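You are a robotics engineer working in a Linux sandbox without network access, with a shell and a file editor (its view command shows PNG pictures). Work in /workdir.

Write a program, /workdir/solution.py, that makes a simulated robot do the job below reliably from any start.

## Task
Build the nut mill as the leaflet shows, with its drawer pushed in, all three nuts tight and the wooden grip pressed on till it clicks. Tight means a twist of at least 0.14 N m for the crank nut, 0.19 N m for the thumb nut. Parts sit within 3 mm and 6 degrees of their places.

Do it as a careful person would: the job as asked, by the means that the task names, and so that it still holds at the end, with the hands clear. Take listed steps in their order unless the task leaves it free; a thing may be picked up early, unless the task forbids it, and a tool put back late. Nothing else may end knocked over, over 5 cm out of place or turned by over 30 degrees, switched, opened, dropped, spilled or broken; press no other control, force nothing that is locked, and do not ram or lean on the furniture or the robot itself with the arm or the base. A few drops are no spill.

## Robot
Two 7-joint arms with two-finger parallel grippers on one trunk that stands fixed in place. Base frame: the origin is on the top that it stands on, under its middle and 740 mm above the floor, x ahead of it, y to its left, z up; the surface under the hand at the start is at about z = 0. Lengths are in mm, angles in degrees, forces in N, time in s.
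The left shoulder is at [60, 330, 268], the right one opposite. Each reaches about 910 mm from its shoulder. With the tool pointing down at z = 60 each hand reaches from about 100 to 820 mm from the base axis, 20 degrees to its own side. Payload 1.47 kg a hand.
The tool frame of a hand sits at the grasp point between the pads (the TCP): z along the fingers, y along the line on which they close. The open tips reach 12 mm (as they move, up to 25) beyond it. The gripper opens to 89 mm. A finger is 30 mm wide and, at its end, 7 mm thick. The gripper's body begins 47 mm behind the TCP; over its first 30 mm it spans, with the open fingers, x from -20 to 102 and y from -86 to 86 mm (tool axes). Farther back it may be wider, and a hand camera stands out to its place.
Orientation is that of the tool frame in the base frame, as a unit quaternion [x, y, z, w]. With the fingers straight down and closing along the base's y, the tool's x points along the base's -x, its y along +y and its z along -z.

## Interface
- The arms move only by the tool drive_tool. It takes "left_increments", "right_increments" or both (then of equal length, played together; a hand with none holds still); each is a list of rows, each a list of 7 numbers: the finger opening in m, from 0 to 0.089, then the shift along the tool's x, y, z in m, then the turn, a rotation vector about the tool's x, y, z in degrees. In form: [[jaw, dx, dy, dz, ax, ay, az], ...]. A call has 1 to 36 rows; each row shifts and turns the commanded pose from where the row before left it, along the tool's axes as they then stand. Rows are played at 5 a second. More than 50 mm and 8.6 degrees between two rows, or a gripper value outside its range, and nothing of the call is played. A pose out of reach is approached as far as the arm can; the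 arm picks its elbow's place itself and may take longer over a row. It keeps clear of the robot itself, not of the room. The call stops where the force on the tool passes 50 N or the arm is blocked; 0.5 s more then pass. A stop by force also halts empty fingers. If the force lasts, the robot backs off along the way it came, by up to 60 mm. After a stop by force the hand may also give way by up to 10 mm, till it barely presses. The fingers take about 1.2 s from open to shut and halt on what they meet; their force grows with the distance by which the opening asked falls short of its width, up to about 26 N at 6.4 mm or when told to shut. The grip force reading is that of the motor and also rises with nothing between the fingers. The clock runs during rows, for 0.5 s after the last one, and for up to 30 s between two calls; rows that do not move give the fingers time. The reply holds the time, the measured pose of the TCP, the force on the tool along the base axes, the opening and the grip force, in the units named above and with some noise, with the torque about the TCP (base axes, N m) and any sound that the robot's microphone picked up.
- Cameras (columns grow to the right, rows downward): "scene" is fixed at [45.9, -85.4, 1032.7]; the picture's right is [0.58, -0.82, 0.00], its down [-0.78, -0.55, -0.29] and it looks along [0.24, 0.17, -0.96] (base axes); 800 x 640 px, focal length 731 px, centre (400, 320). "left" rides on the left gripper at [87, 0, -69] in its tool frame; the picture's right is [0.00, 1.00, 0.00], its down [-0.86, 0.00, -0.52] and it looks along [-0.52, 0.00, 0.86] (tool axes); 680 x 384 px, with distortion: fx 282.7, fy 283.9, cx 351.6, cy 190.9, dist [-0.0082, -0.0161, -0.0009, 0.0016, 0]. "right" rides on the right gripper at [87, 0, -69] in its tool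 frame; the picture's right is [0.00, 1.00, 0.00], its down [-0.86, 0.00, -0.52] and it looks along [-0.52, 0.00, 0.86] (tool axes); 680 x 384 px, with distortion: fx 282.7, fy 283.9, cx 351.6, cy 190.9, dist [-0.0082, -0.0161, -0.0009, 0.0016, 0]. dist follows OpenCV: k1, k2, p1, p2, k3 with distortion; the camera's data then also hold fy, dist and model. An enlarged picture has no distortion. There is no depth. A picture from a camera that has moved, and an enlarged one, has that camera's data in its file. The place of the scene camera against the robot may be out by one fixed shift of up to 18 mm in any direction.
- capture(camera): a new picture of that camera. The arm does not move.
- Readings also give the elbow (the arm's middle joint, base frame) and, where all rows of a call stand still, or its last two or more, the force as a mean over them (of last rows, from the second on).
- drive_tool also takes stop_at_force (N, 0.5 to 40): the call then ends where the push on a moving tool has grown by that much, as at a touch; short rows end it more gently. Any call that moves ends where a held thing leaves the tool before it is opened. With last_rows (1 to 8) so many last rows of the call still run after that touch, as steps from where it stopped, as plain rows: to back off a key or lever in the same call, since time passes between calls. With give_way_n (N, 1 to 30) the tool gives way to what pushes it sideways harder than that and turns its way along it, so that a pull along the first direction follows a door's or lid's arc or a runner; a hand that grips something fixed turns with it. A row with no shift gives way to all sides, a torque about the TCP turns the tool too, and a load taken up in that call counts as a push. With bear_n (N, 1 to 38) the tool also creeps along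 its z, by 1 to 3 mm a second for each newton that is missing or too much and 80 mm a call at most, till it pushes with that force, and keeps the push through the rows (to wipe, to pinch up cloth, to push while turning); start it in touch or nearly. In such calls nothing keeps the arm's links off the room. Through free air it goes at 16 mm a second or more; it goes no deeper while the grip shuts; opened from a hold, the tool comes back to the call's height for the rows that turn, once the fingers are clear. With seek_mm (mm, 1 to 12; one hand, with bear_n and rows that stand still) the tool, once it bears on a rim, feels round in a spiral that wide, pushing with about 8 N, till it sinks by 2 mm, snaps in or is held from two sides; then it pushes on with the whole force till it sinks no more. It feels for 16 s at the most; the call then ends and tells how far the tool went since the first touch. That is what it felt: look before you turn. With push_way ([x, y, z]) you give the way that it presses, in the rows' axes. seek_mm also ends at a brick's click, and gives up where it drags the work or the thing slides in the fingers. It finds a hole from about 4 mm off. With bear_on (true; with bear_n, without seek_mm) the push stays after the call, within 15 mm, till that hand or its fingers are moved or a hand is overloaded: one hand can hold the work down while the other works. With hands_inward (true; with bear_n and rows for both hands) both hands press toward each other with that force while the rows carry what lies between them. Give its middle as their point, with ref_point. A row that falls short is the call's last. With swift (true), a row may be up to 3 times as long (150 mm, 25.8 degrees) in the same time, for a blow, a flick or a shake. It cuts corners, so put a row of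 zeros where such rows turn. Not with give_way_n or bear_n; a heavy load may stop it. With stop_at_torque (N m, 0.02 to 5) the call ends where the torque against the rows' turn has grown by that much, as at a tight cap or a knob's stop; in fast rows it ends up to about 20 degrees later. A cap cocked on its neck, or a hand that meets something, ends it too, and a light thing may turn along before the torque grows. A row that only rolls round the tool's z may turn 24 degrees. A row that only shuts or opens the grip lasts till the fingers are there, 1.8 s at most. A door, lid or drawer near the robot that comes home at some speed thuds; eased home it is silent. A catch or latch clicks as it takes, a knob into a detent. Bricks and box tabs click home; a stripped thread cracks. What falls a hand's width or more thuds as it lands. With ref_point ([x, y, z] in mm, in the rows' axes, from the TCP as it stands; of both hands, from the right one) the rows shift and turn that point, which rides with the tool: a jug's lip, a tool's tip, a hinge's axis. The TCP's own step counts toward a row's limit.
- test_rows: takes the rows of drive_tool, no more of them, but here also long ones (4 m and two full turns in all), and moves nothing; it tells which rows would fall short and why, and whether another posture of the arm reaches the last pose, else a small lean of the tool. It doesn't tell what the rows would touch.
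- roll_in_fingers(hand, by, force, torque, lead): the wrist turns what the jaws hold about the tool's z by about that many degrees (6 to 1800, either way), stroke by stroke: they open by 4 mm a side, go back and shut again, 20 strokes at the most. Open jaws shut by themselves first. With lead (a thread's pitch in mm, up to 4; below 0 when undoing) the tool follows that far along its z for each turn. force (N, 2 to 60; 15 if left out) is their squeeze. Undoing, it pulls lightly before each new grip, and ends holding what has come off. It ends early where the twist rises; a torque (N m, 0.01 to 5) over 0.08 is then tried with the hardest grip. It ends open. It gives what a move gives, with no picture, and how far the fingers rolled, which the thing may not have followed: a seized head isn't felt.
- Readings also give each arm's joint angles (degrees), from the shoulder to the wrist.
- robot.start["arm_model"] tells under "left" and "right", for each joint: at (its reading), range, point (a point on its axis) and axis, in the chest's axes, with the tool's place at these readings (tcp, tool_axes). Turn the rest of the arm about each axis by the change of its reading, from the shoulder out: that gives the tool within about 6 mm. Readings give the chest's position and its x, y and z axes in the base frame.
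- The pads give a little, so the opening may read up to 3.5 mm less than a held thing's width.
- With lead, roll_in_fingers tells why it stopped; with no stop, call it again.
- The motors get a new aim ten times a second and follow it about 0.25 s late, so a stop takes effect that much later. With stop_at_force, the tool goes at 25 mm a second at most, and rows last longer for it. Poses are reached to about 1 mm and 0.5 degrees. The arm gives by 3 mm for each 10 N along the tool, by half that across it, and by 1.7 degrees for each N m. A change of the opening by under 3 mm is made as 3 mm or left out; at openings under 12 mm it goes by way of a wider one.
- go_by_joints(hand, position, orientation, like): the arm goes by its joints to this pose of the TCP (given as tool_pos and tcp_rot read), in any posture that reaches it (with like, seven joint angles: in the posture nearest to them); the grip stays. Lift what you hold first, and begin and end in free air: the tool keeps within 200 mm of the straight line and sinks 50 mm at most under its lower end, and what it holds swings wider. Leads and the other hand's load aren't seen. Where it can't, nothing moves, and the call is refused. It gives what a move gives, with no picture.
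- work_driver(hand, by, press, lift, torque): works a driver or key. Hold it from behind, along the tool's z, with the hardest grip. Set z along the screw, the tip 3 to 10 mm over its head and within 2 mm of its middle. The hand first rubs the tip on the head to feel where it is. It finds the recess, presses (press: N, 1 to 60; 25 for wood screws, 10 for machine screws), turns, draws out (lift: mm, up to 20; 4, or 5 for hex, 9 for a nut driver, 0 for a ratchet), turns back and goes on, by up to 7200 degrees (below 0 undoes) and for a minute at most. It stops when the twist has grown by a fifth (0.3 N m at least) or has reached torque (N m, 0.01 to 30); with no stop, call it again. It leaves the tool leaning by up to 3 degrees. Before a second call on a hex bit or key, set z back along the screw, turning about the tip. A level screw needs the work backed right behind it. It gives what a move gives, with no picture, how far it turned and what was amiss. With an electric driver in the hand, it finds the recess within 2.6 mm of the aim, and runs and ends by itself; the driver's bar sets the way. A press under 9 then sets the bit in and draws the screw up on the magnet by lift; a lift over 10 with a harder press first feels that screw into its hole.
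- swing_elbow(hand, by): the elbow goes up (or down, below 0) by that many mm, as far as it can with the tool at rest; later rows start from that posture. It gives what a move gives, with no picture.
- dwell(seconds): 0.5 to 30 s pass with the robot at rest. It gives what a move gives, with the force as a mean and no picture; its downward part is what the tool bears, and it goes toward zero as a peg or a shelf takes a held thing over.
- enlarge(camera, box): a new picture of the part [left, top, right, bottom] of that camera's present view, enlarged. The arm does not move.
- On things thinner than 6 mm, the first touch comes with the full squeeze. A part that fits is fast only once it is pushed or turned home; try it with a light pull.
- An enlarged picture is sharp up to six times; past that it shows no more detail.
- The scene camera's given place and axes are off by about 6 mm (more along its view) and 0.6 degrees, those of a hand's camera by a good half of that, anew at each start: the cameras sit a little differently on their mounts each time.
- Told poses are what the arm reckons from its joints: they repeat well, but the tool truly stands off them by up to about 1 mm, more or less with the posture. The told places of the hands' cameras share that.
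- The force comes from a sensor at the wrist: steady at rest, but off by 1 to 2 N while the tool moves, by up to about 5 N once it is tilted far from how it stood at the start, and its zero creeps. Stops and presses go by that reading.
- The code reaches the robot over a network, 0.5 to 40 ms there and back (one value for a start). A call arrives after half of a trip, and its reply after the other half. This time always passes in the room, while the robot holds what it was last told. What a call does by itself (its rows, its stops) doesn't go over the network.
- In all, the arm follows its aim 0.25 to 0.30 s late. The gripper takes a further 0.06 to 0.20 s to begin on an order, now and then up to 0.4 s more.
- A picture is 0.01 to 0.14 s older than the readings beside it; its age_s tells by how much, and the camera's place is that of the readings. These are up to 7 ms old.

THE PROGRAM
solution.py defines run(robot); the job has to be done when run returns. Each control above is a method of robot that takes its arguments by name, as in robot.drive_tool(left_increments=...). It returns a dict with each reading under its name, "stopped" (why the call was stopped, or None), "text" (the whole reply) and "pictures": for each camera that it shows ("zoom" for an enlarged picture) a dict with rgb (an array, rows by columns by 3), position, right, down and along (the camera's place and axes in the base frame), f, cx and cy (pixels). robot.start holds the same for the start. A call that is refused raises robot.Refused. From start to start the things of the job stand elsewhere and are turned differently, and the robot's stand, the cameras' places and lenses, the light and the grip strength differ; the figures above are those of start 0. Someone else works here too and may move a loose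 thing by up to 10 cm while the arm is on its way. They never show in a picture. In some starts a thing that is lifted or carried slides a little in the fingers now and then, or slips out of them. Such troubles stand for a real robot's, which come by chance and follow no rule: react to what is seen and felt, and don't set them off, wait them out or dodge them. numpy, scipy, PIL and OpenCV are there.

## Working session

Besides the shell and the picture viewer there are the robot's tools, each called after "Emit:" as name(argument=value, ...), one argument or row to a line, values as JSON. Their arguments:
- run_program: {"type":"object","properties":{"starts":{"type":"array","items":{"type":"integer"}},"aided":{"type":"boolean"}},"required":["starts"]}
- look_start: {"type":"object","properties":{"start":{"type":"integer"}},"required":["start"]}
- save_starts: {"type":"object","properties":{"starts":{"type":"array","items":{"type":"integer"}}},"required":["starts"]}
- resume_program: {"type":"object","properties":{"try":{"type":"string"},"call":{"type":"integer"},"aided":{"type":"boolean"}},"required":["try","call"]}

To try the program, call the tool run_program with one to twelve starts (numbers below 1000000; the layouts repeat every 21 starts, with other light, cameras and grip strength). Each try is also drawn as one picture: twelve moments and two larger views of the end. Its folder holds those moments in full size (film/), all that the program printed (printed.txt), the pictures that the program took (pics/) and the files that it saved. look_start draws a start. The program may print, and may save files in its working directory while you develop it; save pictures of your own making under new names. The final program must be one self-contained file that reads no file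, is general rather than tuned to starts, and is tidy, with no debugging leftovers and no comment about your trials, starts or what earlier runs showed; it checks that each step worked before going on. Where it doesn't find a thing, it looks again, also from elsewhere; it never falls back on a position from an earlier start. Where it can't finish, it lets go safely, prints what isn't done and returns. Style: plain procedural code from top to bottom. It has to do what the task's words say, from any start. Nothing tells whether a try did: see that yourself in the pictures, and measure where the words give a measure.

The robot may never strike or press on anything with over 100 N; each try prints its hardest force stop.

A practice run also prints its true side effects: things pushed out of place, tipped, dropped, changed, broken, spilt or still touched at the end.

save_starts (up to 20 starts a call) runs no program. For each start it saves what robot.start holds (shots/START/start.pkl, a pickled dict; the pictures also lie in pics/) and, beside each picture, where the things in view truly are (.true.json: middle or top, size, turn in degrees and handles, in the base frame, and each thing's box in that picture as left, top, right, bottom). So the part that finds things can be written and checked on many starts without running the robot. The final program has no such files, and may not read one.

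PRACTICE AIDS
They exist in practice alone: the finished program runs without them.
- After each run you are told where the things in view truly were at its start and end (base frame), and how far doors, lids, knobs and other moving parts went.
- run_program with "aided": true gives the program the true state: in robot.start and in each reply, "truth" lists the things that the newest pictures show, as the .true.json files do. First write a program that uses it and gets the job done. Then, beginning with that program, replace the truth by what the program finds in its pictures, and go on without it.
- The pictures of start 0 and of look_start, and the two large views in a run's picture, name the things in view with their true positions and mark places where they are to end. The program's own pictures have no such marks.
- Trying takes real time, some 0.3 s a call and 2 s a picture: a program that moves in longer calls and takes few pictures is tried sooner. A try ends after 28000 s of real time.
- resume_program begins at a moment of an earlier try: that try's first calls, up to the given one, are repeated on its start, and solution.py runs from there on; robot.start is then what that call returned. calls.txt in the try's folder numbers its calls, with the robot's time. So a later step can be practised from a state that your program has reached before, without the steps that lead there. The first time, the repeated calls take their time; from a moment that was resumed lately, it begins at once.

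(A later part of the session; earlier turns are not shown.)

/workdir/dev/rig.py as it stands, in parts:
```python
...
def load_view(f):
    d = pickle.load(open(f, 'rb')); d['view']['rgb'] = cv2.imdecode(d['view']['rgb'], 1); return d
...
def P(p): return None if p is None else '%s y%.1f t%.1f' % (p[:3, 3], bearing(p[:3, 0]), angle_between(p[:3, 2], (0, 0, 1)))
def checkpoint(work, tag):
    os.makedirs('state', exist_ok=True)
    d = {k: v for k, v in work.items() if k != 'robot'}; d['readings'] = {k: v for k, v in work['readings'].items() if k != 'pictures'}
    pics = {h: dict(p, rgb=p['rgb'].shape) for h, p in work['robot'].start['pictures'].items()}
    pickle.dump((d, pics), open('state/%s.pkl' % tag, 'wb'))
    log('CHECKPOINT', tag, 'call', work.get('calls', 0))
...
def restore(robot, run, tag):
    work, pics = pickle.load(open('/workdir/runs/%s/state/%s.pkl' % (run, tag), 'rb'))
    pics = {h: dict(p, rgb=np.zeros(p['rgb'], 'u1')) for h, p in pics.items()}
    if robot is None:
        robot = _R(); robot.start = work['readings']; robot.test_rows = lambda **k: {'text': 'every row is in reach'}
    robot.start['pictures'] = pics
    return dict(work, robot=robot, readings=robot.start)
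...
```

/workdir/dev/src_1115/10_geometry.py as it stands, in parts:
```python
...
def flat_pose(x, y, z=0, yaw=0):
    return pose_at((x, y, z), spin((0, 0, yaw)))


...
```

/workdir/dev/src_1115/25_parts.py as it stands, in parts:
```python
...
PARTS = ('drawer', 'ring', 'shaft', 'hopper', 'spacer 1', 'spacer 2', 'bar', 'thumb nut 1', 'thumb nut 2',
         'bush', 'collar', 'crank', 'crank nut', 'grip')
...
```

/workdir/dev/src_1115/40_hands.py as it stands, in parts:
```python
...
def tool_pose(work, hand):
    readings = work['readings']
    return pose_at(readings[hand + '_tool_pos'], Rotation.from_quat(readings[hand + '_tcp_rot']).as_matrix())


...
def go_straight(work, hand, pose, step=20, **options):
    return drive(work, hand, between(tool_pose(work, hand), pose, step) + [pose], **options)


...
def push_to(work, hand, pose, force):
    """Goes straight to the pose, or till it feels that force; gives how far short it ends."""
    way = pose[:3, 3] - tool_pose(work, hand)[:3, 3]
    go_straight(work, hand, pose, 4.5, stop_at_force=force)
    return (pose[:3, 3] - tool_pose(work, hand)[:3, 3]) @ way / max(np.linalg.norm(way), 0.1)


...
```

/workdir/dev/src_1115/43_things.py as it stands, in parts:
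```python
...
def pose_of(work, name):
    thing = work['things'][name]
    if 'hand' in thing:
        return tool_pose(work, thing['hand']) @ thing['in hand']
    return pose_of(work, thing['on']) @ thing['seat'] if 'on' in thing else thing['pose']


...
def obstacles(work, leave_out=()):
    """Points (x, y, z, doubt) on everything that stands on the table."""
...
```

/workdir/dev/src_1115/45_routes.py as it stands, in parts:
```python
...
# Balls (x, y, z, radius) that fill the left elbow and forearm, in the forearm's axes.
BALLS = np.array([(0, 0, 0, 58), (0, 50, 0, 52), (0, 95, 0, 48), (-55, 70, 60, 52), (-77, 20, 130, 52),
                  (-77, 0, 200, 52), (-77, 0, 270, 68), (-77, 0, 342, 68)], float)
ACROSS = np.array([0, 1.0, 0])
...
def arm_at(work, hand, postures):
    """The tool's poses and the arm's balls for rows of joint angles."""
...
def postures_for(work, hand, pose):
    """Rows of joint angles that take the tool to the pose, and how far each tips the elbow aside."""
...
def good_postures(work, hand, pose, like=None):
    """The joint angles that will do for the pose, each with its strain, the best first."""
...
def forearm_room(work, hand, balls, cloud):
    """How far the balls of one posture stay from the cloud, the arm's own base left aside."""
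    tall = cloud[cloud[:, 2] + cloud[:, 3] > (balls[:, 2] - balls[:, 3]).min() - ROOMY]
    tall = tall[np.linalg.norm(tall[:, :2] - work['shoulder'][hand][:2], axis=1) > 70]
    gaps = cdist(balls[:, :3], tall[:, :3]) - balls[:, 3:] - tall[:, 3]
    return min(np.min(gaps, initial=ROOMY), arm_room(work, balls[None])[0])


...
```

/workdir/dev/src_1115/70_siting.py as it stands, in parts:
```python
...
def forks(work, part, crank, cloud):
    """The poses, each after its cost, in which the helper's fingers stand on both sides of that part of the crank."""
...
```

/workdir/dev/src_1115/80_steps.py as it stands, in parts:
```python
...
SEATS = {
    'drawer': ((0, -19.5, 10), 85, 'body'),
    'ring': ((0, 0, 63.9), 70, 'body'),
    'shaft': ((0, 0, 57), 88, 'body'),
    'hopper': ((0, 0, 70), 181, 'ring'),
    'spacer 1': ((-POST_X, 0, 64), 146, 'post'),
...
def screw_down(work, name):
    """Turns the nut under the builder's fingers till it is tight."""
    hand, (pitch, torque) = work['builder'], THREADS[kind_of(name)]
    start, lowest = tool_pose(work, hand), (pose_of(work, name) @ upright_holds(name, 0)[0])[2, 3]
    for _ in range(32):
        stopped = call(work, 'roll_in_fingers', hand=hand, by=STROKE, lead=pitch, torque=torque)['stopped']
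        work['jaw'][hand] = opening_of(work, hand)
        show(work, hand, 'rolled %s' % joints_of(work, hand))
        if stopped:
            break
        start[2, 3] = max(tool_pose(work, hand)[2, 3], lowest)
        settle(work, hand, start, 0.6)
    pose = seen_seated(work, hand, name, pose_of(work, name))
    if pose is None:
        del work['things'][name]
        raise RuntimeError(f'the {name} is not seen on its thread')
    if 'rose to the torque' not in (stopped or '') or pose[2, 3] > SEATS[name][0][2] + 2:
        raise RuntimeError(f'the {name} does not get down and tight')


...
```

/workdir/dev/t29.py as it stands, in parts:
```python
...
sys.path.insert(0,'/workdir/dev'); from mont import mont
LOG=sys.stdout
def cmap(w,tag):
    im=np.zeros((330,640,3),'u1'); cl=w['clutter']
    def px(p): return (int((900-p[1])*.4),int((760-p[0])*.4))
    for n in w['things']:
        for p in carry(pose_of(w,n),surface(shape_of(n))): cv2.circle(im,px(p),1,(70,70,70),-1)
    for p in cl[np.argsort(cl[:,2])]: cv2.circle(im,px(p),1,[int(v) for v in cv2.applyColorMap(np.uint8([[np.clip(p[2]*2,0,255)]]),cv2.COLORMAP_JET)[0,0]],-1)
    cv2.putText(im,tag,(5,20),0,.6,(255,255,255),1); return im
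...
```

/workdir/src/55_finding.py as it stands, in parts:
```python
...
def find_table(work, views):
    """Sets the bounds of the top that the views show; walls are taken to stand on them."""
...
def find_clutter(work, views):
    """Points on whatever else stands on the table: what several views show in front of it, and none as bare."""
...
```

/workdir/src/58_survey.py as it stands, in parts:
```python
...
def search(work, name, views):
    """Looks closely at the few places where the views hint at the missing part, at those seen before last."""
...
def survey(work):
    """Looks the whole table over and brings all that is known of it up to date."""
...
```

```bash
cd /workdir; python - <<'E'
s=open('dev/t29.py').read()
s=s.replace("[int(v) for v in cv2.applyColorMap(np.uint8([[np.clip(p[2]*2,0,255)]]),cv2.COLORMAP_JET)[0,0]]","LUT[int(np.clip(p[2]*2,0,255))]").replace("LOG=sys.stdout","LOG=sys.stdout; LUT=cv2.applyColorMap(np.arange(256,dtype='u1')[:,None],cv2.COLORMAP_JET)[:,0].tolist()")
open('dev/t29.py','w').write(s)
E
time timeout 300 python dev/t29.py 044_start{84,86,87,93,94,95,98,99,100,101}
```

```text
real	0m42.181s
user	0m38.600s
sys	0m2.159s
```

View /workdir/dev/m.png

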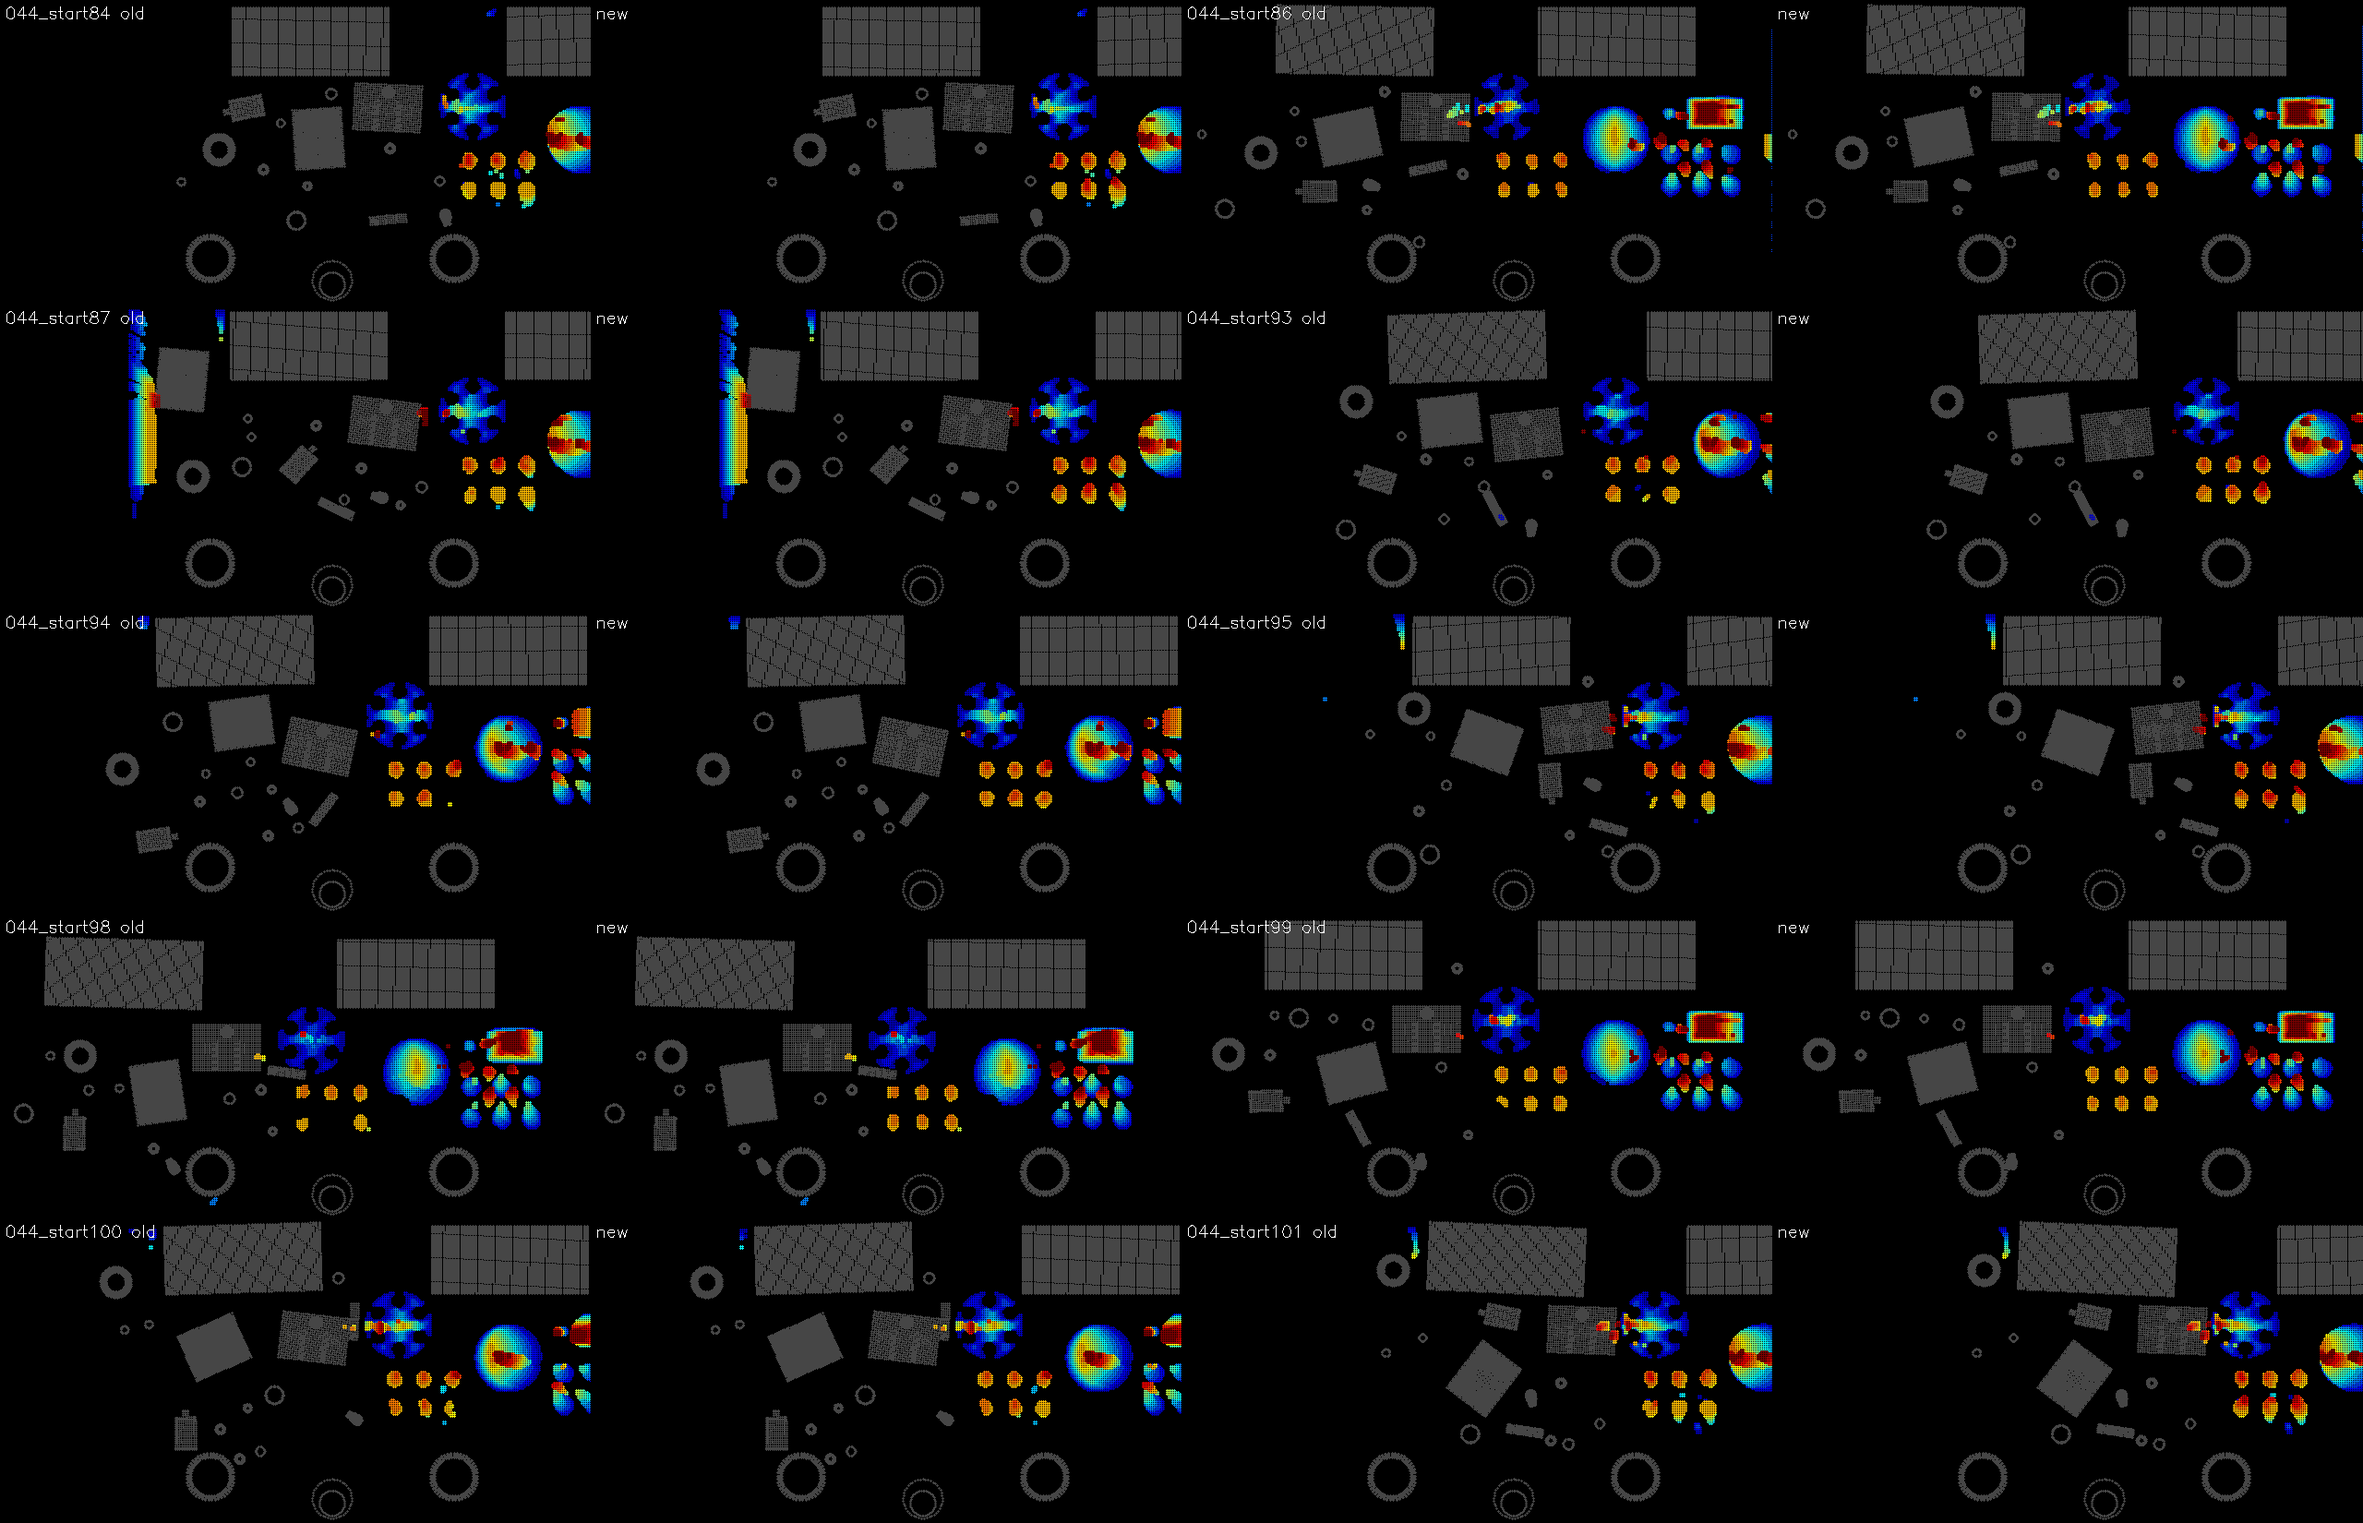

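```bash
cd /workdir; cat > dev/t30.py <<'E'
exec(open('/workdir/dev/rig.py').read())
LOG=sys.stdout
w=restore(None,'044_start98','step14')
d=load_view('/workdir/runs/044_start98/views/0952.pkl'); w['things']=d['things']
cloud=obstacles(w,['crank','grip'])
for c,pose in forks(w,'grip',pose_of(w,'crank'),cloud)[:3]:
    print(c,P(pose))
    ps,sw=postures_for(w,'right',pose); b=arm_at(w,'right',ps)[1]
    gp=good_postures(w,'right',pose)
    for j,s in gp[:12]:
        b=arm_at(w,'right',[j])[1][0]; print('  ',j,'%.1f'%s,'low %.0f'%(b[:,2]-b[:,3]).min(),b[-1],'room %.0f'%forearm_room(w,'right',b,cloud))
E
python dev/t30.py; cat dev/dry.py; ls runs/dry | head
```

```text
3.03536032850415 [286.2 398.5 181.5] y-27.0 t90.0
   [ 69.4  62.8  14.5  86.8  14.5 -62.6  70. ] 1.0 low 42 [150.9 189.7 110.2  68. ] room 25
   [ 65.4  64.   21.1  86.5  12.7 -63.4  65. ] 1.0 low 45 [145.4 192.5 112.8  68. ] room 25
   [ 73.6  62.    7.9  87.2  16.2 -61.7  75. ] 1.3 low 40 [156.5 186.8 108.3  68. ] room 25
   [ 61.6  65.6  27.5  86.2  10.8 -64.1  60. ] 1.3 low 48 [140.2 195.1 115.8  68. ] room 24
   [ 77.8  61.6   1.2  87.6  17.7 -60.7  80. ] 1.8 low 39 [162.3 183.9 106.8  68. ] room 17
   [ 58.1  67.6  33.7  85.9   8.8 -64.6  55. ] 1.9 low 51 [135.2 197.7 119.4  68. ] room 20
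   [ 54.8  69.9  39.7  85.7   6.8 -65.1  50. ] 2.7 low 55 [130.5 200.1 123.4  68. ] room 16
   [ 51.9  72.5  45.5  85.6   4.7 -65.4  45. ] 3.6 low 60 [126.2 202.3 127.9  68. ] room 12
   [ 49.3  75.4  51.1  85.5   2.6 -65.7  40. ] 4.7 low 65 [122.2 204.3 132.8  68. ] room 9
   [ 47.   78.4  56.5  85.4   0.5 -65.8  35. ] 5.9 low 70 [118.6 206.2 138.   68. ] room 7
"""dry.py run tag [seed] : runs the planning with a fake robot and perfect sight"""
exec(open('/workdir/dev/rig.py').read())
OUT=[]
def log(*a): OUT.append(' '.join(map(str,a)))
def checkpoint(work,tag):
    if tag.startswith('mishap'):
        d = {k: v for k, v in work.items() if k != 'robot'}
        pics = {h: dict(p, rgb=p['rgb'].shape) for h, p in work['robot'].start['pictures'].items()}
        os.makedirs('/workdir/runs/dry/state',exist_ok=True); pickle.dump((d,pics),open('/workdir/runs/dry/state/%s.pkl'%TAG,'wb'))
class Fake:
    class Refused(Exception): pass
    def __init__(s,work):
        s.w=work; s.start=work['robot'].start; s.j={h:joints_of(work,h) for h in HANDS}; s.o={h:opening_of(work,h) for h in HANDS}; s.t=0; s.n=0
    def reply(s,text='',stopped=None):
        r=dict(text=text,stopped=stopped,time=s.t)
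        for h in HANDS:
            p=arm_at(s.w,h,[s.j[h]])[0][0]
            r.update({h+'_tool_pos':p[:3,3],h+'_tcp_rot':Rotation.from_matrix(p[:3,:3]).as_quat(),h+'_opening':s.o[h],h+'_joint angles':s.j[h],h+'_wrist_force':0,h+'_elbow':arm_at(s.w,h,[s.j[h]])[1][0][0,:3]})
        return r
    def play(s,h,rows):
        p=arm_at(s.w,h,[s.j[h]])[0][0]; ps=[]
        for r in rows: p=p@pose_at(np.array(r[1:4])*1000,spin(r[4:])); ps.append(p)
        js=followed(s.w,h,s.j[h],ps+ps[-1:]); lo,hi=s.w['ranges'][h].T
        return js,((js>=lo-1)&(js<=hi+1)).all() and np.abs(arm_at(s.w,h,js[-1:])[0][0]-p).max()<1
    def drive_tool(s,**k):
        h='left' if 'left_increments' in k else 'right'; rows=k[h+'_increments']; js,ok=s.play(h,rows)
        for r in rows: assert np.linalg.norm(r[1:4])<=.05 and np.linalg.norm(r[4:])<=8.6 and 0<=r[0]<=.089
        if not ok: log('!! limit',h,js[0],js[-1])
        s.j[h]=js[-1]; s.t+=.5+.2*len(rows); n=held_by(s.w,h); jaw=rows[-1][0]*1000
        s.o[h]=max(jaw,min(gape_for(n,hold_on(s.w,n))-9,85)) if n else jaw
        return s.reply()
    def dwell(s,seconds): return s.reply('heard: snap')
    def test_rows(s,**k):
        h='left' if 'left_increments' in k else 'right'
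        return dict(text='every row is in reach' if s.play(h,k[h+'_increments'])[1] else 'short')
    def go_by_joints(s,hand,position,like,orientation):
        s.t+=.5+np.abs(np.array(like)-s.j[hand]).max()/45; s.j[hand]=np.array(like); return s.reply()
    def roll_in_fingers(s,hand,by,lead,torque):
        s.drive_tool(**{hand+'_increments':[[.038,0,0,lead/2400/20,0,0,by/20]]*20}); s.n+=1
        g=wall_gaps(s.w,hand,s.j[hand],[])[0]
        if g<8: log('!! roll near wall',g)
        return s.reply(stopped='rose to the torque' if s.n%2==0 else None)
def measure(work,hand,name,*a): note_pose(work,name,pose_of(work,name)); return True
def note_held(*a): pass
def has_slid(*a): return False
def aim(*a): pass
def seen_seated(work,hand,name,seat): return seat
def survey(work): pass
def examine(work,name,rough):
    f=shape_of(name); m=middle_of(f,rough); views_of(work,m+level_grid(50,25)); e=settling(name)[2][np.argmax(WAYS_UP[:,2]@rough[2,:3])]
    log('   examine',name,P(rough),e)
    return 1,resting(f,rough[:3,:3] if e else spin((0,0,yaw_of(rough))),m*(1,1,0))
def look(*a): return None
_turn=turn_crank; TURN=[0]
def turn_crank(work,turn): TURN[0]=turn; log('turn',turn); _turn(work,turn)
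def find_crank(work):
    hand=work['builder']; hub = pose_of(work, 'crank')[:3, 3]
    out, circle = bearing(hub - work['shoulder'][hand]), hub + rim(95, 20)[:, :3]
    if not any(go_to_see(work, hand, circle, out + roll, (-50, 0, 80)) for roll in (0, 100, -100)): raise RuntimeError('cannot see crank')
    turn=flat_pose(*hub,TURN[0])@inverse(flat_pose(*hub,0)); TURN[0]=0
    for n in ('crank','grip'):
        if built(work,n): note_pose(work,n,turn@pose_of(work,n))
if __name__=='__main__':
    RUN,CK=sys.argv[1:3]; TAG=RUN
    work=restore(None,RUN,CK); work.setdefault('tried',set())
    for b in ('arm base 1','arm base 2'): work['things'][b]['doubt']=9
    work['robot']=Fake(work); work['readings']=work['robot'].reply()
    work.setdefault('searched',{})
    if len(sys.argv)>3:
        dice=np.random.default_rng(int(sys.argv[3])); TAG=RUN+'_'+sys.argv[3]
        for n in dice.permutation([n for n in PARTS if n in work['things']])[:5]:
            n=str(n); A=[a for a in stances(kind_of(n),True) if a[2,2]<.9]; old=work['things'].pop(n); cl=obstacles(work)
            work['things'][n]=old; at=pose_of(work,n)[:3,3]*(1,1,0); del work['things'][n]; a=A[dice.integers(len(A))]
            if n=='shaft': a=spin((0,96,0))
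            for r in range(10,900,3):
                p=resting(shape_of(n),spin((0,0,dice.uniform(0,360)))@a,at+np.append(dice.uniform(-r,r,2),0))
                if room_round(shape_of(n),p,cl)>3 and wall_room(work,*extent(shape_of(n),p))>5 and p[0,3]>60: break
            note_pose(work,n,p,1); log('FALLEN',n,P(p))
    done=next(i for i,n in enumerate([*PARTS,None]) if n is None or not built(work,n))
    miss=[n for n in PARTS if n not in work['things']]
    attempt(work,make_safe); tries=0; slow=[]
    while done<len(STEPS) and tries<2:
        t=time.process_time(); ok=attempt(work,STEPS[done][1]); t=time.process_time()-t
        if t>15: slow.append('%s %.0f'%(STEPS[done][0][12:],t))
        if ok: done+=1; tries=0
        else: tries+=1; attempt(work,make_safe)
    for h in HANDS: attempt(work,park,h)
    os.makedirs('/workdir/dev/dry',exist_ok=True); open('/workdir/dev/dry/%s.txt'%TAG,'w').write('\n'.join(OUT)+'\n')
    print(RUN,'OK' if done==len(STEPS) else 'FAILED '+STEPS[done][0],'missing',miss,'sim %.0f cpu %.0f'%(work['robot'].t,time.process_time()),'moved',[l.split()[3] for l in OUT if 'set down' in l and l[0]=='#'],'drags',sum('dragged' in l for l in OUT),'noroute',sum('no route' in l for l in OUT),'slow',slow,[l[:90] for l in OUT if l.startswith(('!!','   WALL'))][:3])
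state
```

```bash
cd /workdir; grep -B2 " pressed " runs/*/log.txt | grep "pressed\|snap" | cut -c1-170 | tail -20; grep -c "fork short" runs/04*/log.txt | tr '\n' ' '; grep -h "refused" runs/04*/log.txt | awk '{print $2}' | sort | uniq -c
```

```text
runs/040_start42/log.txt:#824 pressed 24.1 t1467 [362.3 -28.4 227.1] h-45 F [0.1, 1.4, 3.6] op 0.0 cpu121
runs/040_start53/log.txt-   #1115 drive_tool: heard: snap
runs/040_start53/log.txt:#1115 pressed 24.2 t1947 [405.8  -9.7 227.2] h-45 F [-0.8, 0.7, 4.4] op 0.0 cpu175
runs/040_start58/log.txt:#1047 pressed 26.8 t1739 [305.6 305.3 229.8] h0 F [-1.9, -2.9, 3.7] op 0.0 cpu213
runs/040_start58/log.txt:#1051 pressed 33.3 t1745 [306.1 304.7 228.3] h0 F [-1.0, -1.7, 4.2] op 0.0 cpu213
runs/040_start58/log.txt:#1055 pressed 41.0 t1750 [304.5 304.2 228. ] h-0 F [-2.1, -2.9, 5.3] op 0.0 cpu214
runs/040_start58/log.txt:#1141 pressed 25.5 t1804 [305.2 303.6 228.5] h-0 F [-0.7, -2.0, 3.3] op 0.0 cpu224
runs/040_start58/log.txt:#1145 pressed 32.6 t1810 [305.3 304.2 227.6] h-0 F [-0.8, -2.1, 4.0] op 0.0 cpu224
runs/040_start58/log.txt:#1149 pressed 40.2 t1815 [306.1 303.7 227.2] h0 F [-1.3, -2.9, 5.2] op 0.0 cpu224
runs/040_start58/log.txt:#1232 pressed 25.1 t1868 [305.6 304.5 228.1] h0 F [-1.2, -2.1, 3.5] op 0.0 cpu234
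runs/040_start58/log.txt:#1236 pressed 32.6 t1873 [305.8 304.1 227.6] h0 F [-0.9, -1.9, 4.1] op 0.0 cpu234
runs/040_start58/log.txt:#1240 pressed 39.9 t1879 [305.9 304.  226.9] h-0 F [-0.9, -2.1, 5.5] op 0.0 cpu234
runs/040_start58/log.txt:#1327 pressed 25.1 t1935 [305.8 303.9 228.1] h0 F [-0.7, -2.2, 4.0] op 0.0 cpu244
runs/040_start58/log.txt:#1331 pressed 32.4 t1940 [305.9 303.5 227.4] h0 F [-1.1, -2.5, 4.7] op 0.0 cpu245
runs/040_start58/log.txt:#1335 pressed 40.3 t1946 [306.6 301.3 227.3] h-0 F [-0.7, -1.8, 5.1] op 0.0 cpu245
runs/040_start58/log.txt:#1419 pressed 25.2 t1998 [306.2 303.9 228.2] h-0 F [-0.6, -2.6, 3.2] op 0.0 cpu255
runs/040_start58/log.txt:#1423 pressed 32.0 t2003 [305.9 303.8 227. ] h-0 F [-0.6, -2.9, 4.8] op 0.0 cpu255
runs/040_start58/log.txt:#1427 pressed 39.9 t2009 [306.6 300.9 226.9] h-0 F [-0.8, -2.0, 5.0] op 0.0 cpu255
runs/044_start99/log.txt:#1066 pressed 27.7 t1686 [291.6 425.2 228.7] h30 F [-0.4, -0.8, 3.7] op 0.0 cpu187
runs/044_start99/log.txt:#1070 pressed 40.7 t1692 [292.5 424.8 227.7] h30 F [-0.7, -1.2, 5.8] op 0.0 cpu187
runs/040_start42/log.txt:1 runs/040_start44/log.txt:0 runs/040_start45/log.txt:0 runs/040_start51/log.txt:0 runs/040_start52/log.txt:1 runs/040_start53/log.txt:1 runs/040_start57/log.txt:0 runs/040_start58/log.txt:1 runs/042_start43/log.txt:0 runs/042_start46/log.txt:0 runs/042_start47/log.txt:0 runs/042_start48/log.txt:0 runs/042_start49/log.txt:0 runs/042_start50/log.txt:0 runs/042_start54/log.txt:0 runs/042_start55/log.txt:0 runs/043_start64/log.txt:0 runs/043_start67/log.txt:2 runs/043_start68/log.txt:0 runs/043_start69/log.txt:0 runs/043_start70/log.txt:2 runs/043_start71/log.txt:2 runs/043_start75/log.txt:2 runs/043_start76/log.txt:2 runs/044_start100/log.txt:0 runs/044_start101/log.txt:2 runs/044_start84/log.txt:2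 runs/044_start86/log.txt:2 runs/044_start87/log.txt:2 runs/044_start93/log.txt:2 runs/044_start94/log.txt:2 runs/044_start95/log.txt:0 runs/044_start98/log.txt:2 runs/044_start99/log.txt:2     229 left
     16 right
```

```bash
cd /workdir; python - <<'E'
import sys; sys.path.insert(0,'/workdir/dev'); from ed import *
sub("""BALLS = np.array([(0, 0, 0, 58), (0, 50, 0, 52), (0, 95, 0, 48), (-55, 70, 60, 52), (-77, 20, 130, 52),
                  (-77, 0, 200, 52), (-77, 0, 270, 68), (-77, 0, 342, 68)], float)""",
"""BALLS = np.array([(0, 0, 0, 58), (0, 50, 0, 52), (0, 95, 0, 48), (-55, 70, 60, 52), (-77, 20, 130, 52), (-77, 10, 165, 52),
                  (-77, 0, 200, 52), (-77, 0, 235, 58), (-77, 0, 270, 68), (-77, 0, 306, 68), (-77, 0, 342, 68)], float)""")
sub('''    """How far the balls of one posture stay from the cloud, the arm's own base left aside."""''','''    """How far the balls of one posture stay from the cloud, the arm's own base left aside and the elbow's play allowed for."""''')
sub("gaps = cdist(balls[:, :3], tall[:, :3]) - balls[:, 3:] - tall[:, 3]","gaps = cdist(balls[:, :3], tall[:, :3]) - balls[:, 3:] - tall[:, 3] - 8")
sub("go_straight(work, hand, pose, 4.5, stop_at_force=force)","go_straight(work, hand, pose, 4.5 if force < 20 else 2.5, stop_at_force=force)")
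sub("""        if stopped:
            break
        start[2, 3] =""","""        if np.linalg.norm((tool_pose(work, hand) - start)[:2, 3]) > 7:
            work['things'][name] = {'pose': flat_pose(*tool_pose(work, hand)[:2, 3], SEATS[name][0][2]), 'doubt': 2}
            raise RuntimeError(f'the {name} has come off its thread')
        if stopped:
            break
        start[2, 3] =""")
E
sed -n 228,320p src/55_finding.py; sed -n 76,170p src/50_looking.py
cat > dev/mkstate.py <<'E'
exec(open('/workdir/dev/rig.py').read())
import re
LOG=open('/dev/null','w')
for run in sys.argv[1:]:
    D='/workdir/runs/%s/'%run; fs=sorted(glob.glob(D+'views/*.pkl')); num=lambda f:int(os.path.basename(f)[:4])
    if os.path.exists(D+'state/survey.pkl'): w=restore(None,run,'survey'); n=w['calls']
    else:
        w=restore(None,run,'step1'); n=int(re.search(r'STEP fit_drawer (\d+)',open(D+'log.txt').read()).group(1))
        w['things']=load_view([f for f in fs if num(f)>n][0])['things']
    vs=[load_view(f)['view'] for f in fs if f.endswith('w.pkl') and num(f)<=n]
    for v in vs: v['pose']=v['stand']@w['lens'][v['hand']]
    old=w['table']; find_table(w,vs); find_clutter(w,vs); w['first clutter']=w['clutter'].copy(); w.update(mishaps=[],tried=set(),searched={})
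    os.chdir(D); checkpoint(w,'fresh'); print(run,int(run.split('start')[1])%21,len(vs),old.ravel(),w['table'].ravel(),[n for n in PARTS if n not in w['things']])
E
(python dev/mkstate.py 044_start{84,86,87,93,94,95,98,99,100,101} > dev/o1.txt 2>&1 &  python dev/mkstate.py 038_start{22,25,26,27,28,29} 039_start{33,34,39,40} > dev/o2.txt 2>&1; wait); cat dev/o1.txt dev/o2.txt
```

```text
def still_there(work, name, views):
    """Whether the views show the thing where it was last."""
    form, pose, others = form_of(work, name), pose_of(work, name), neighbours(work, name)
    views = best_views(views, form, middle_of(form, pose) - UP * form['high'][2] / 2, others)
    score, found = rated(kind_of(name), form, pose, views, others) if views else (0, pose)
    log('   still there', name, '%.2f' % score, gap_between(pose, found))
    if score > 0.15:
        note_pose(work, name, found, 1)
    return score > 0.15


def overlaps(work, name, pose):
    """Whether a part at that pose would take the room of another thing."""
    form = shape_of(name)
    for other in work['things']:
        gaps = distance_to(shape_of(other), carry(inverse(pose_of(work, other)) @ pose, surface(form)))
        middle = carry(inverse(pose), [middle_of(shape_of(other), pose_of(work, other))])
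        if np.mean(gaps < (2 if other in PARTS else -3)) > 0.3 or other in PARTS and distance_to(form, middle)[0] < 0:
            return True
    return False


def missing_part(work, kind):
    return next((name for name in PARTS if kind_of(name) == kind and name not in work['things']), None)


def find_parts(work, views):
    """Adds the parts that stand plainly in the views."""
    images = [unexplained(work, view) for view in views]
    kinds = sorted({kind_of(name) for name in PARTS if name not in work['things']})
    offers = [(*offer, kind) for kind in kinds for offer in offers_for(work, kind, SHAPES[kind], views, images)]
    for score, pose, kind in best_first(offers):
        name = missing_part(work, kind)
        if name and score > 0.22 and not overlaps(work, name, pose):
            note_pose(work, name, pose, 2)
            log('   found', name, P(pose), '%.2f' % score)


def find_stand(work, name, views):
    """Finds the mill's body or the board, with the parts that sit on it."""
    things = work['things']
    if name in things and still_there(work, name, views):
        return
    if name in things:
        group = {other: things.pop(other) for other in (*riders(work, name), name)}
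    else:
        group = {part: {'on': name, 'seat': seat, 'doubt': 2} for part, seat in ON_BOARD.items() if name == 'board'}
    form = dict(SHAPES[name], fitted=[(shape_of(part), thing['seat']) for part, thing in group.items() if part != name])
    score, pose = best_of(offers_for(work, name, form, views, [unexplained(work, view) for view in views]))
    log('   found', name, pose is not None and P(pose), '%.2f' % score)
    if score > 0.08 or name in group:
        things.update(group)
    if score <= 0.08:
        raise RuntimeError(f'the {name} is not to be seen')
    if name == 'body' and name in group and pose[:3, 0] @ group[name]['pose'][:3, 0] < 0:
        pose = pose @ turned((0, 0, 180))
    note_pose(work, name, pose, 2)


def find_table(work, views):
    """Sets the bounds of the top that the views show; walls are taken to stand on them."""
    cells = level_cells((-100, -1000), (1000, 1200))
    blue = np.zeros(cells.shape[:2], bool)
    for view in views:
        # A camera's aim is in doubt, so the farther off a cell is, the more of the top has to show behind it.
        doubt = (np.linalg.norm(cells - view['pose'][:3, 3], axis=-1, keepdims=True) - 400).clip(0) / 22
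        blue |= pick_out(view, colours(view), cells + doubt * UP, -1) == TABLE
    labels, sizes = cv2.connectedComponentsWithStats(cv2.morphologyEx(np.uint8(blue), cv2.MORPH_OPEN, np.ones((7, 7))))[1:3]
    points = cells[np.isin(labels, 1 + np.flatnonzero(sizes[1:, 4] > 400))][:, :2]
    arms = np.vstack([arm_cloud(work, hand) for hand in HANDS])
    low, high = (arms[:, :2] - arms[:, 3:] + 10).min(0), (arms[:, :2] + arms[:, 3:] - 10).max(0)
    points = np.vstack([points, (points[0, 0], low[1]), high])
    work['table'] = np.array([points.min(0), points.max(0)])


def find_leaflets(work, views):
    form, (near, far) = SHAPES['leaflet'], work['table']
    shifts = np.array([(x, y, 0) for x in np.arange(far[0] - 150, far[0] - 60, 6) for y in np.arange(near[1], far[1], 6)])
    inner, outer = form['edges'][::4, :3] * (0.94, 0.95, 0.9) + (0, 0, 12), form['edges'][::4, :3] * (1.1, 1.05, 1)
    for name in ('leaflet 1', 'leaflet 2'):
        scores = np.zeros(len(shifts))
        for view in views:
            a, b = (pick_out(view, colours(view), shifts[:, None] + points, -1) for points in (inner, outer))
            scores += ((a == PALE) & (b == TABLE)).sum(1) - (a == TABLE).sum(1)
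        place = shifts[scores.argmax()]
        near_views = [cropped(view, corners(form, pose_at(place), 20)) for view in views]
        pose, match = fit(form, pose_at(place), near_views, 10 * LEVEL_PLAY, (12, 6, 3, 2))
        log('   leaflet', P(pose), match, scores.max())
        if match > 0.12 and scores.max() > 20:
            note_pose(work, name, pose, 3)
        shifts = shifts[np.abs(shifts[:, 1] - place[1]) > 400]


                pose, match = find_near(form, rough, [view], 18, 2.5, others, np.array([2, 2, 2, 0.3, 0.3, 2]))
                points, ways, offset, weight, pixel = edge_misses(form, pose, view, 0.4, others)
                sights = points + ways * offset[:, None] - view['pose'][:3, 3]
                planes = ways - sights * ((ways * sights).sum(1) / (sights * sights).sum(1))[:, None]
                marks.append((number, view['stand'], carry(inverse(pose), points), planes @ view['pose'][:3, :3]))
                weights.append(weight * (match > 0.2) / np.hypot(0.7, pixel) ** 2)
    if len(marks) < 3:
        return False

    def guess(x):
        poses = [pose_of(work, name) for name in names]
        return (work['lens'][hand] @ pose_at(x[:3], spin(x[3:6])),
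                [shifted(pose, (dx, dy, 0)) @ turned((0, 0, yaw)) for pose, (dx, dy, yaw) in zip(poses, x[6:].reshape(-1, 3))])

    def misses(x):
        lens, poses = guess(x)
        return np.concatenate([(carry(inverse(stand @ lens) @ poses[number], points) * planes).sum(1)
                               for number, stand, points, planes in marks])

    play = np.array([3, 3, 3, 0.15, 0.15, 0.15] + [0.3 + 10 * work['things'][name]['doubt'] for name in names for _ in range(3)])
    x = np.zeros(len(play))
    for span in (24, 10, 4, 1.5, 0.8):
        rates = np.array([misses(x) - misses(x + 0.01 * way) for way in np.eye(len(x))]).T / 0.01
        x += robust_step(rates, misses(x), np.concatenate(weights), span, play, x)[0]
    work['lens'][hand], poses = guess(x)
    for name, pose in zip(names, poses):
        note_pose(work, name, pose)
    for view in views:
        view['pose'] = view['stand'] @ work['lens'][hand]
    return True


def measure(work, hand, name, reach, swing=0):
    """Looks at a standing thing from where the hand is and corrects its pose; tells whether it is there."""
    kind, form, rough, others = kind_of(name), form_of(work, name), pose_of(work, name), neighbours(work, name)
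    views = [look(work, hand, corners(form, rough, reach + 10))]
    swing *= kind not in ROUND or tilt_of(rough) % 179 > 30
    play = np.array([1, 1, 1, 2, 2, 2]) if name == 'crank' else LEVEL_PLAY * (1, 1, 1, 1, 1, swing > 0)
    offers = []
    for start in [rough, half_turned(kind, rough)] if name == 'drawer' and not built(work, name) else [rough]:
        pose, match = find_near(form, start, views, reach, swing, others, play)
        offers.append((match * (built(work, name) or colour_match(kind, pose, views)), pose))
    score, pose = best_of(offers)
    log('   measure', name, P(pose), 'moved', (pose - rough)[:3, 3], '%.1f' % wrap(yaw_of(pose) - yaw_of(rough)), 'score', ['%.2f' % o[0] for o in offers])
    if score > 0.16:
        note_pose(work, name, pose)
    return score > 0.16


def expect(work, hand, name, reach=5, swing=0):
    if not measure(work, hand, name, reach, swing):
        if name in PARTS and not built(work, name):
            del work['things'][name]
        raise RuntimeError(f'the {name} is not where it was')


def note_held(work, hand, name):
    """Notes where the part sits between the fingers that have just shut on it, and how it looks there."""
    form, tool, pose = shape_of(name), tool_pose(work, hand), pose_of(work, name)
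    view = look(work, hand, corners(form, pose, 12))
    pose, match = fit(form, pose, [view], np.array([0.4, 0.4, 0.2, 0.3, 0.3, 0.7]))
    log('   held', name, tool[:3, :3].T @ (pose - pose_of(work, name))[:3, 3], '%.2f' % match)
    points, ways, offset, weight, _ = edge_misses(form, pose, view, 0.6)
    points = points + ways * (offset / (ways * ways).sum(1))[:, None]
    tangents = np.cross(ways, points - view['pose'][:3, 3])
    edges = np.c_[carry(inverse(pose), points), tangents / np.linalg.norm(tangents, axis=1)[:, None] @ pose[:3, :3]]
    work['things'][name].update({'in hand': inverse(tool) @ pose, 'looks': dict(form, solids=[], edges=edges[weight > 0.4])})


def has_slid(work, hand, name):
    """Tells whether the part has moved between the fingers, and notes where it is then."""
    forms, rough, tool = (work['things'][name]['looks'], shape_of(name)), pose_of(work, name), tool_pose(work, hand)
    views = [look(work, hand, corners(forms[0], rough, 12))]
    pads = tool @ pose_at((0, 0, finger_reach(opening_of(work, hand)) - 7))
    slips = [pads @ turned((0, angle, 0)) @ inverse(pads) @ rough for angle in range(-15, 16, 3)]
    offers = [fit(forms[0], rough, views, np.full(6, 0.4), (0.8, 0.5, 0.3))[0]]
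    for form in forms:
        for reach in (5, 10):
            pose = sweep(form, slips, views, level_grid(reach, 0.7)[:, (0, 2, 1)] @ tool[:3, :3].T, 0.7)[0]
            offers.append(fit(form, pose, views, np.full(6, 2.0), (1, 0.6, 0.4, 0.3))[0])

    def way(pose):
        return np.linalg.norm(corners(forms[0], pose) - corners(forms[0], rough), axis=1).mean()

    def worth(pose):
        return sum(fit(form, pose, views, np.full(6, 0.03), (0.3,))[1] for form in forms) - 0.16 * (way(pose) > 1) - way(pose) / 50

    pose = max(offers, key=worth)
    log('   slid?', name, tool[:3, :3].T @ (middle_of(forms[0], pose) - middle_of(forms[0], rough)), tool[:3, :3].T @ spin_of(pose[:3, :3] @ rough[:3, :3].T), ['%.2f' % worth(p) for p in offers], truth_of(work, name))
    if way(pose) > 1:
        work['things'][name]['in hand'] = inverse(tool) @ pose
    return way(pose) > 1


044_start84 0 12 [  -50. -1000.   750.   515.] [  -35. -1000.   745.   515.] []
044_start86 2 14 [ -55. -745.  750.  915.] [ -50. -710.  740.  915.] []
044_start87 3 12 [  -60. -1000.   760.   565.] [  -35. -1000.   745.   515.] []
044_start93 9 13 [  -55. -1000.   750.   625.] [ -35. -995.  745.  615.] ['thumb nut 2']
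044_start94 10 14 [ -55. -915.  755.  720.] [ -35. -905.  740.  715.] []
044_start95 11 12 [  -70. -1000.   760.   540.] [  -45. -1000.   740.   515.] []
044_start98 14 14 [-100. -665.  700.  975.] [ -85. -660.  690.  960.] []
044_start99 15 14 [ -60. -725.  750.  930.] [ -50. -710.  740.  915.] []
044_start100 16 14 [ -55. -910.  745.  710.] [ -40. -905.  740.  715.] []
044_start101 17 12 [  -50. -1000.   750.   530.] [  -35. -1000.   745.   515.] ['crank nut']
038_start22 1 12 [  -55. -1000.   750.   535.] [  -40. -1000.   740.   515.] []
038_start25 4 14 [ -65. -750.  760.  965.] [ -50. -710.  740.  915.] []
038_start26 5 14 [ -55. -710.  760.  930.] [ -50. -710.  740.  915.] []
038_start27 6 14 [ -65. -805.  755.  830.] [ -40. -805.  740.  815.] []
038_start28 7 12 [-100. -765.  700.  865.] [ -85. -750.  690.  860.] []
038_start29 8 12 [  -50. -1000.   750.   520.] [  -40. -1000.   740.   515.] []
039_start33 12 14 [ -50. -720.  745.  915.] [ -50. -710.  740.  915.] []
039_start34 13 12 [  -50. -1000.   745.   515.] [  -35. -1000.   745.   515.] []
039_start39 18 13 [ -45. -890.  750.  715.] [ -35. -895.  745.  715.] []
039_start40 19 11 [  -55. -1000.   750.   620.] [ -35. -970.  740.  615.] []
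```

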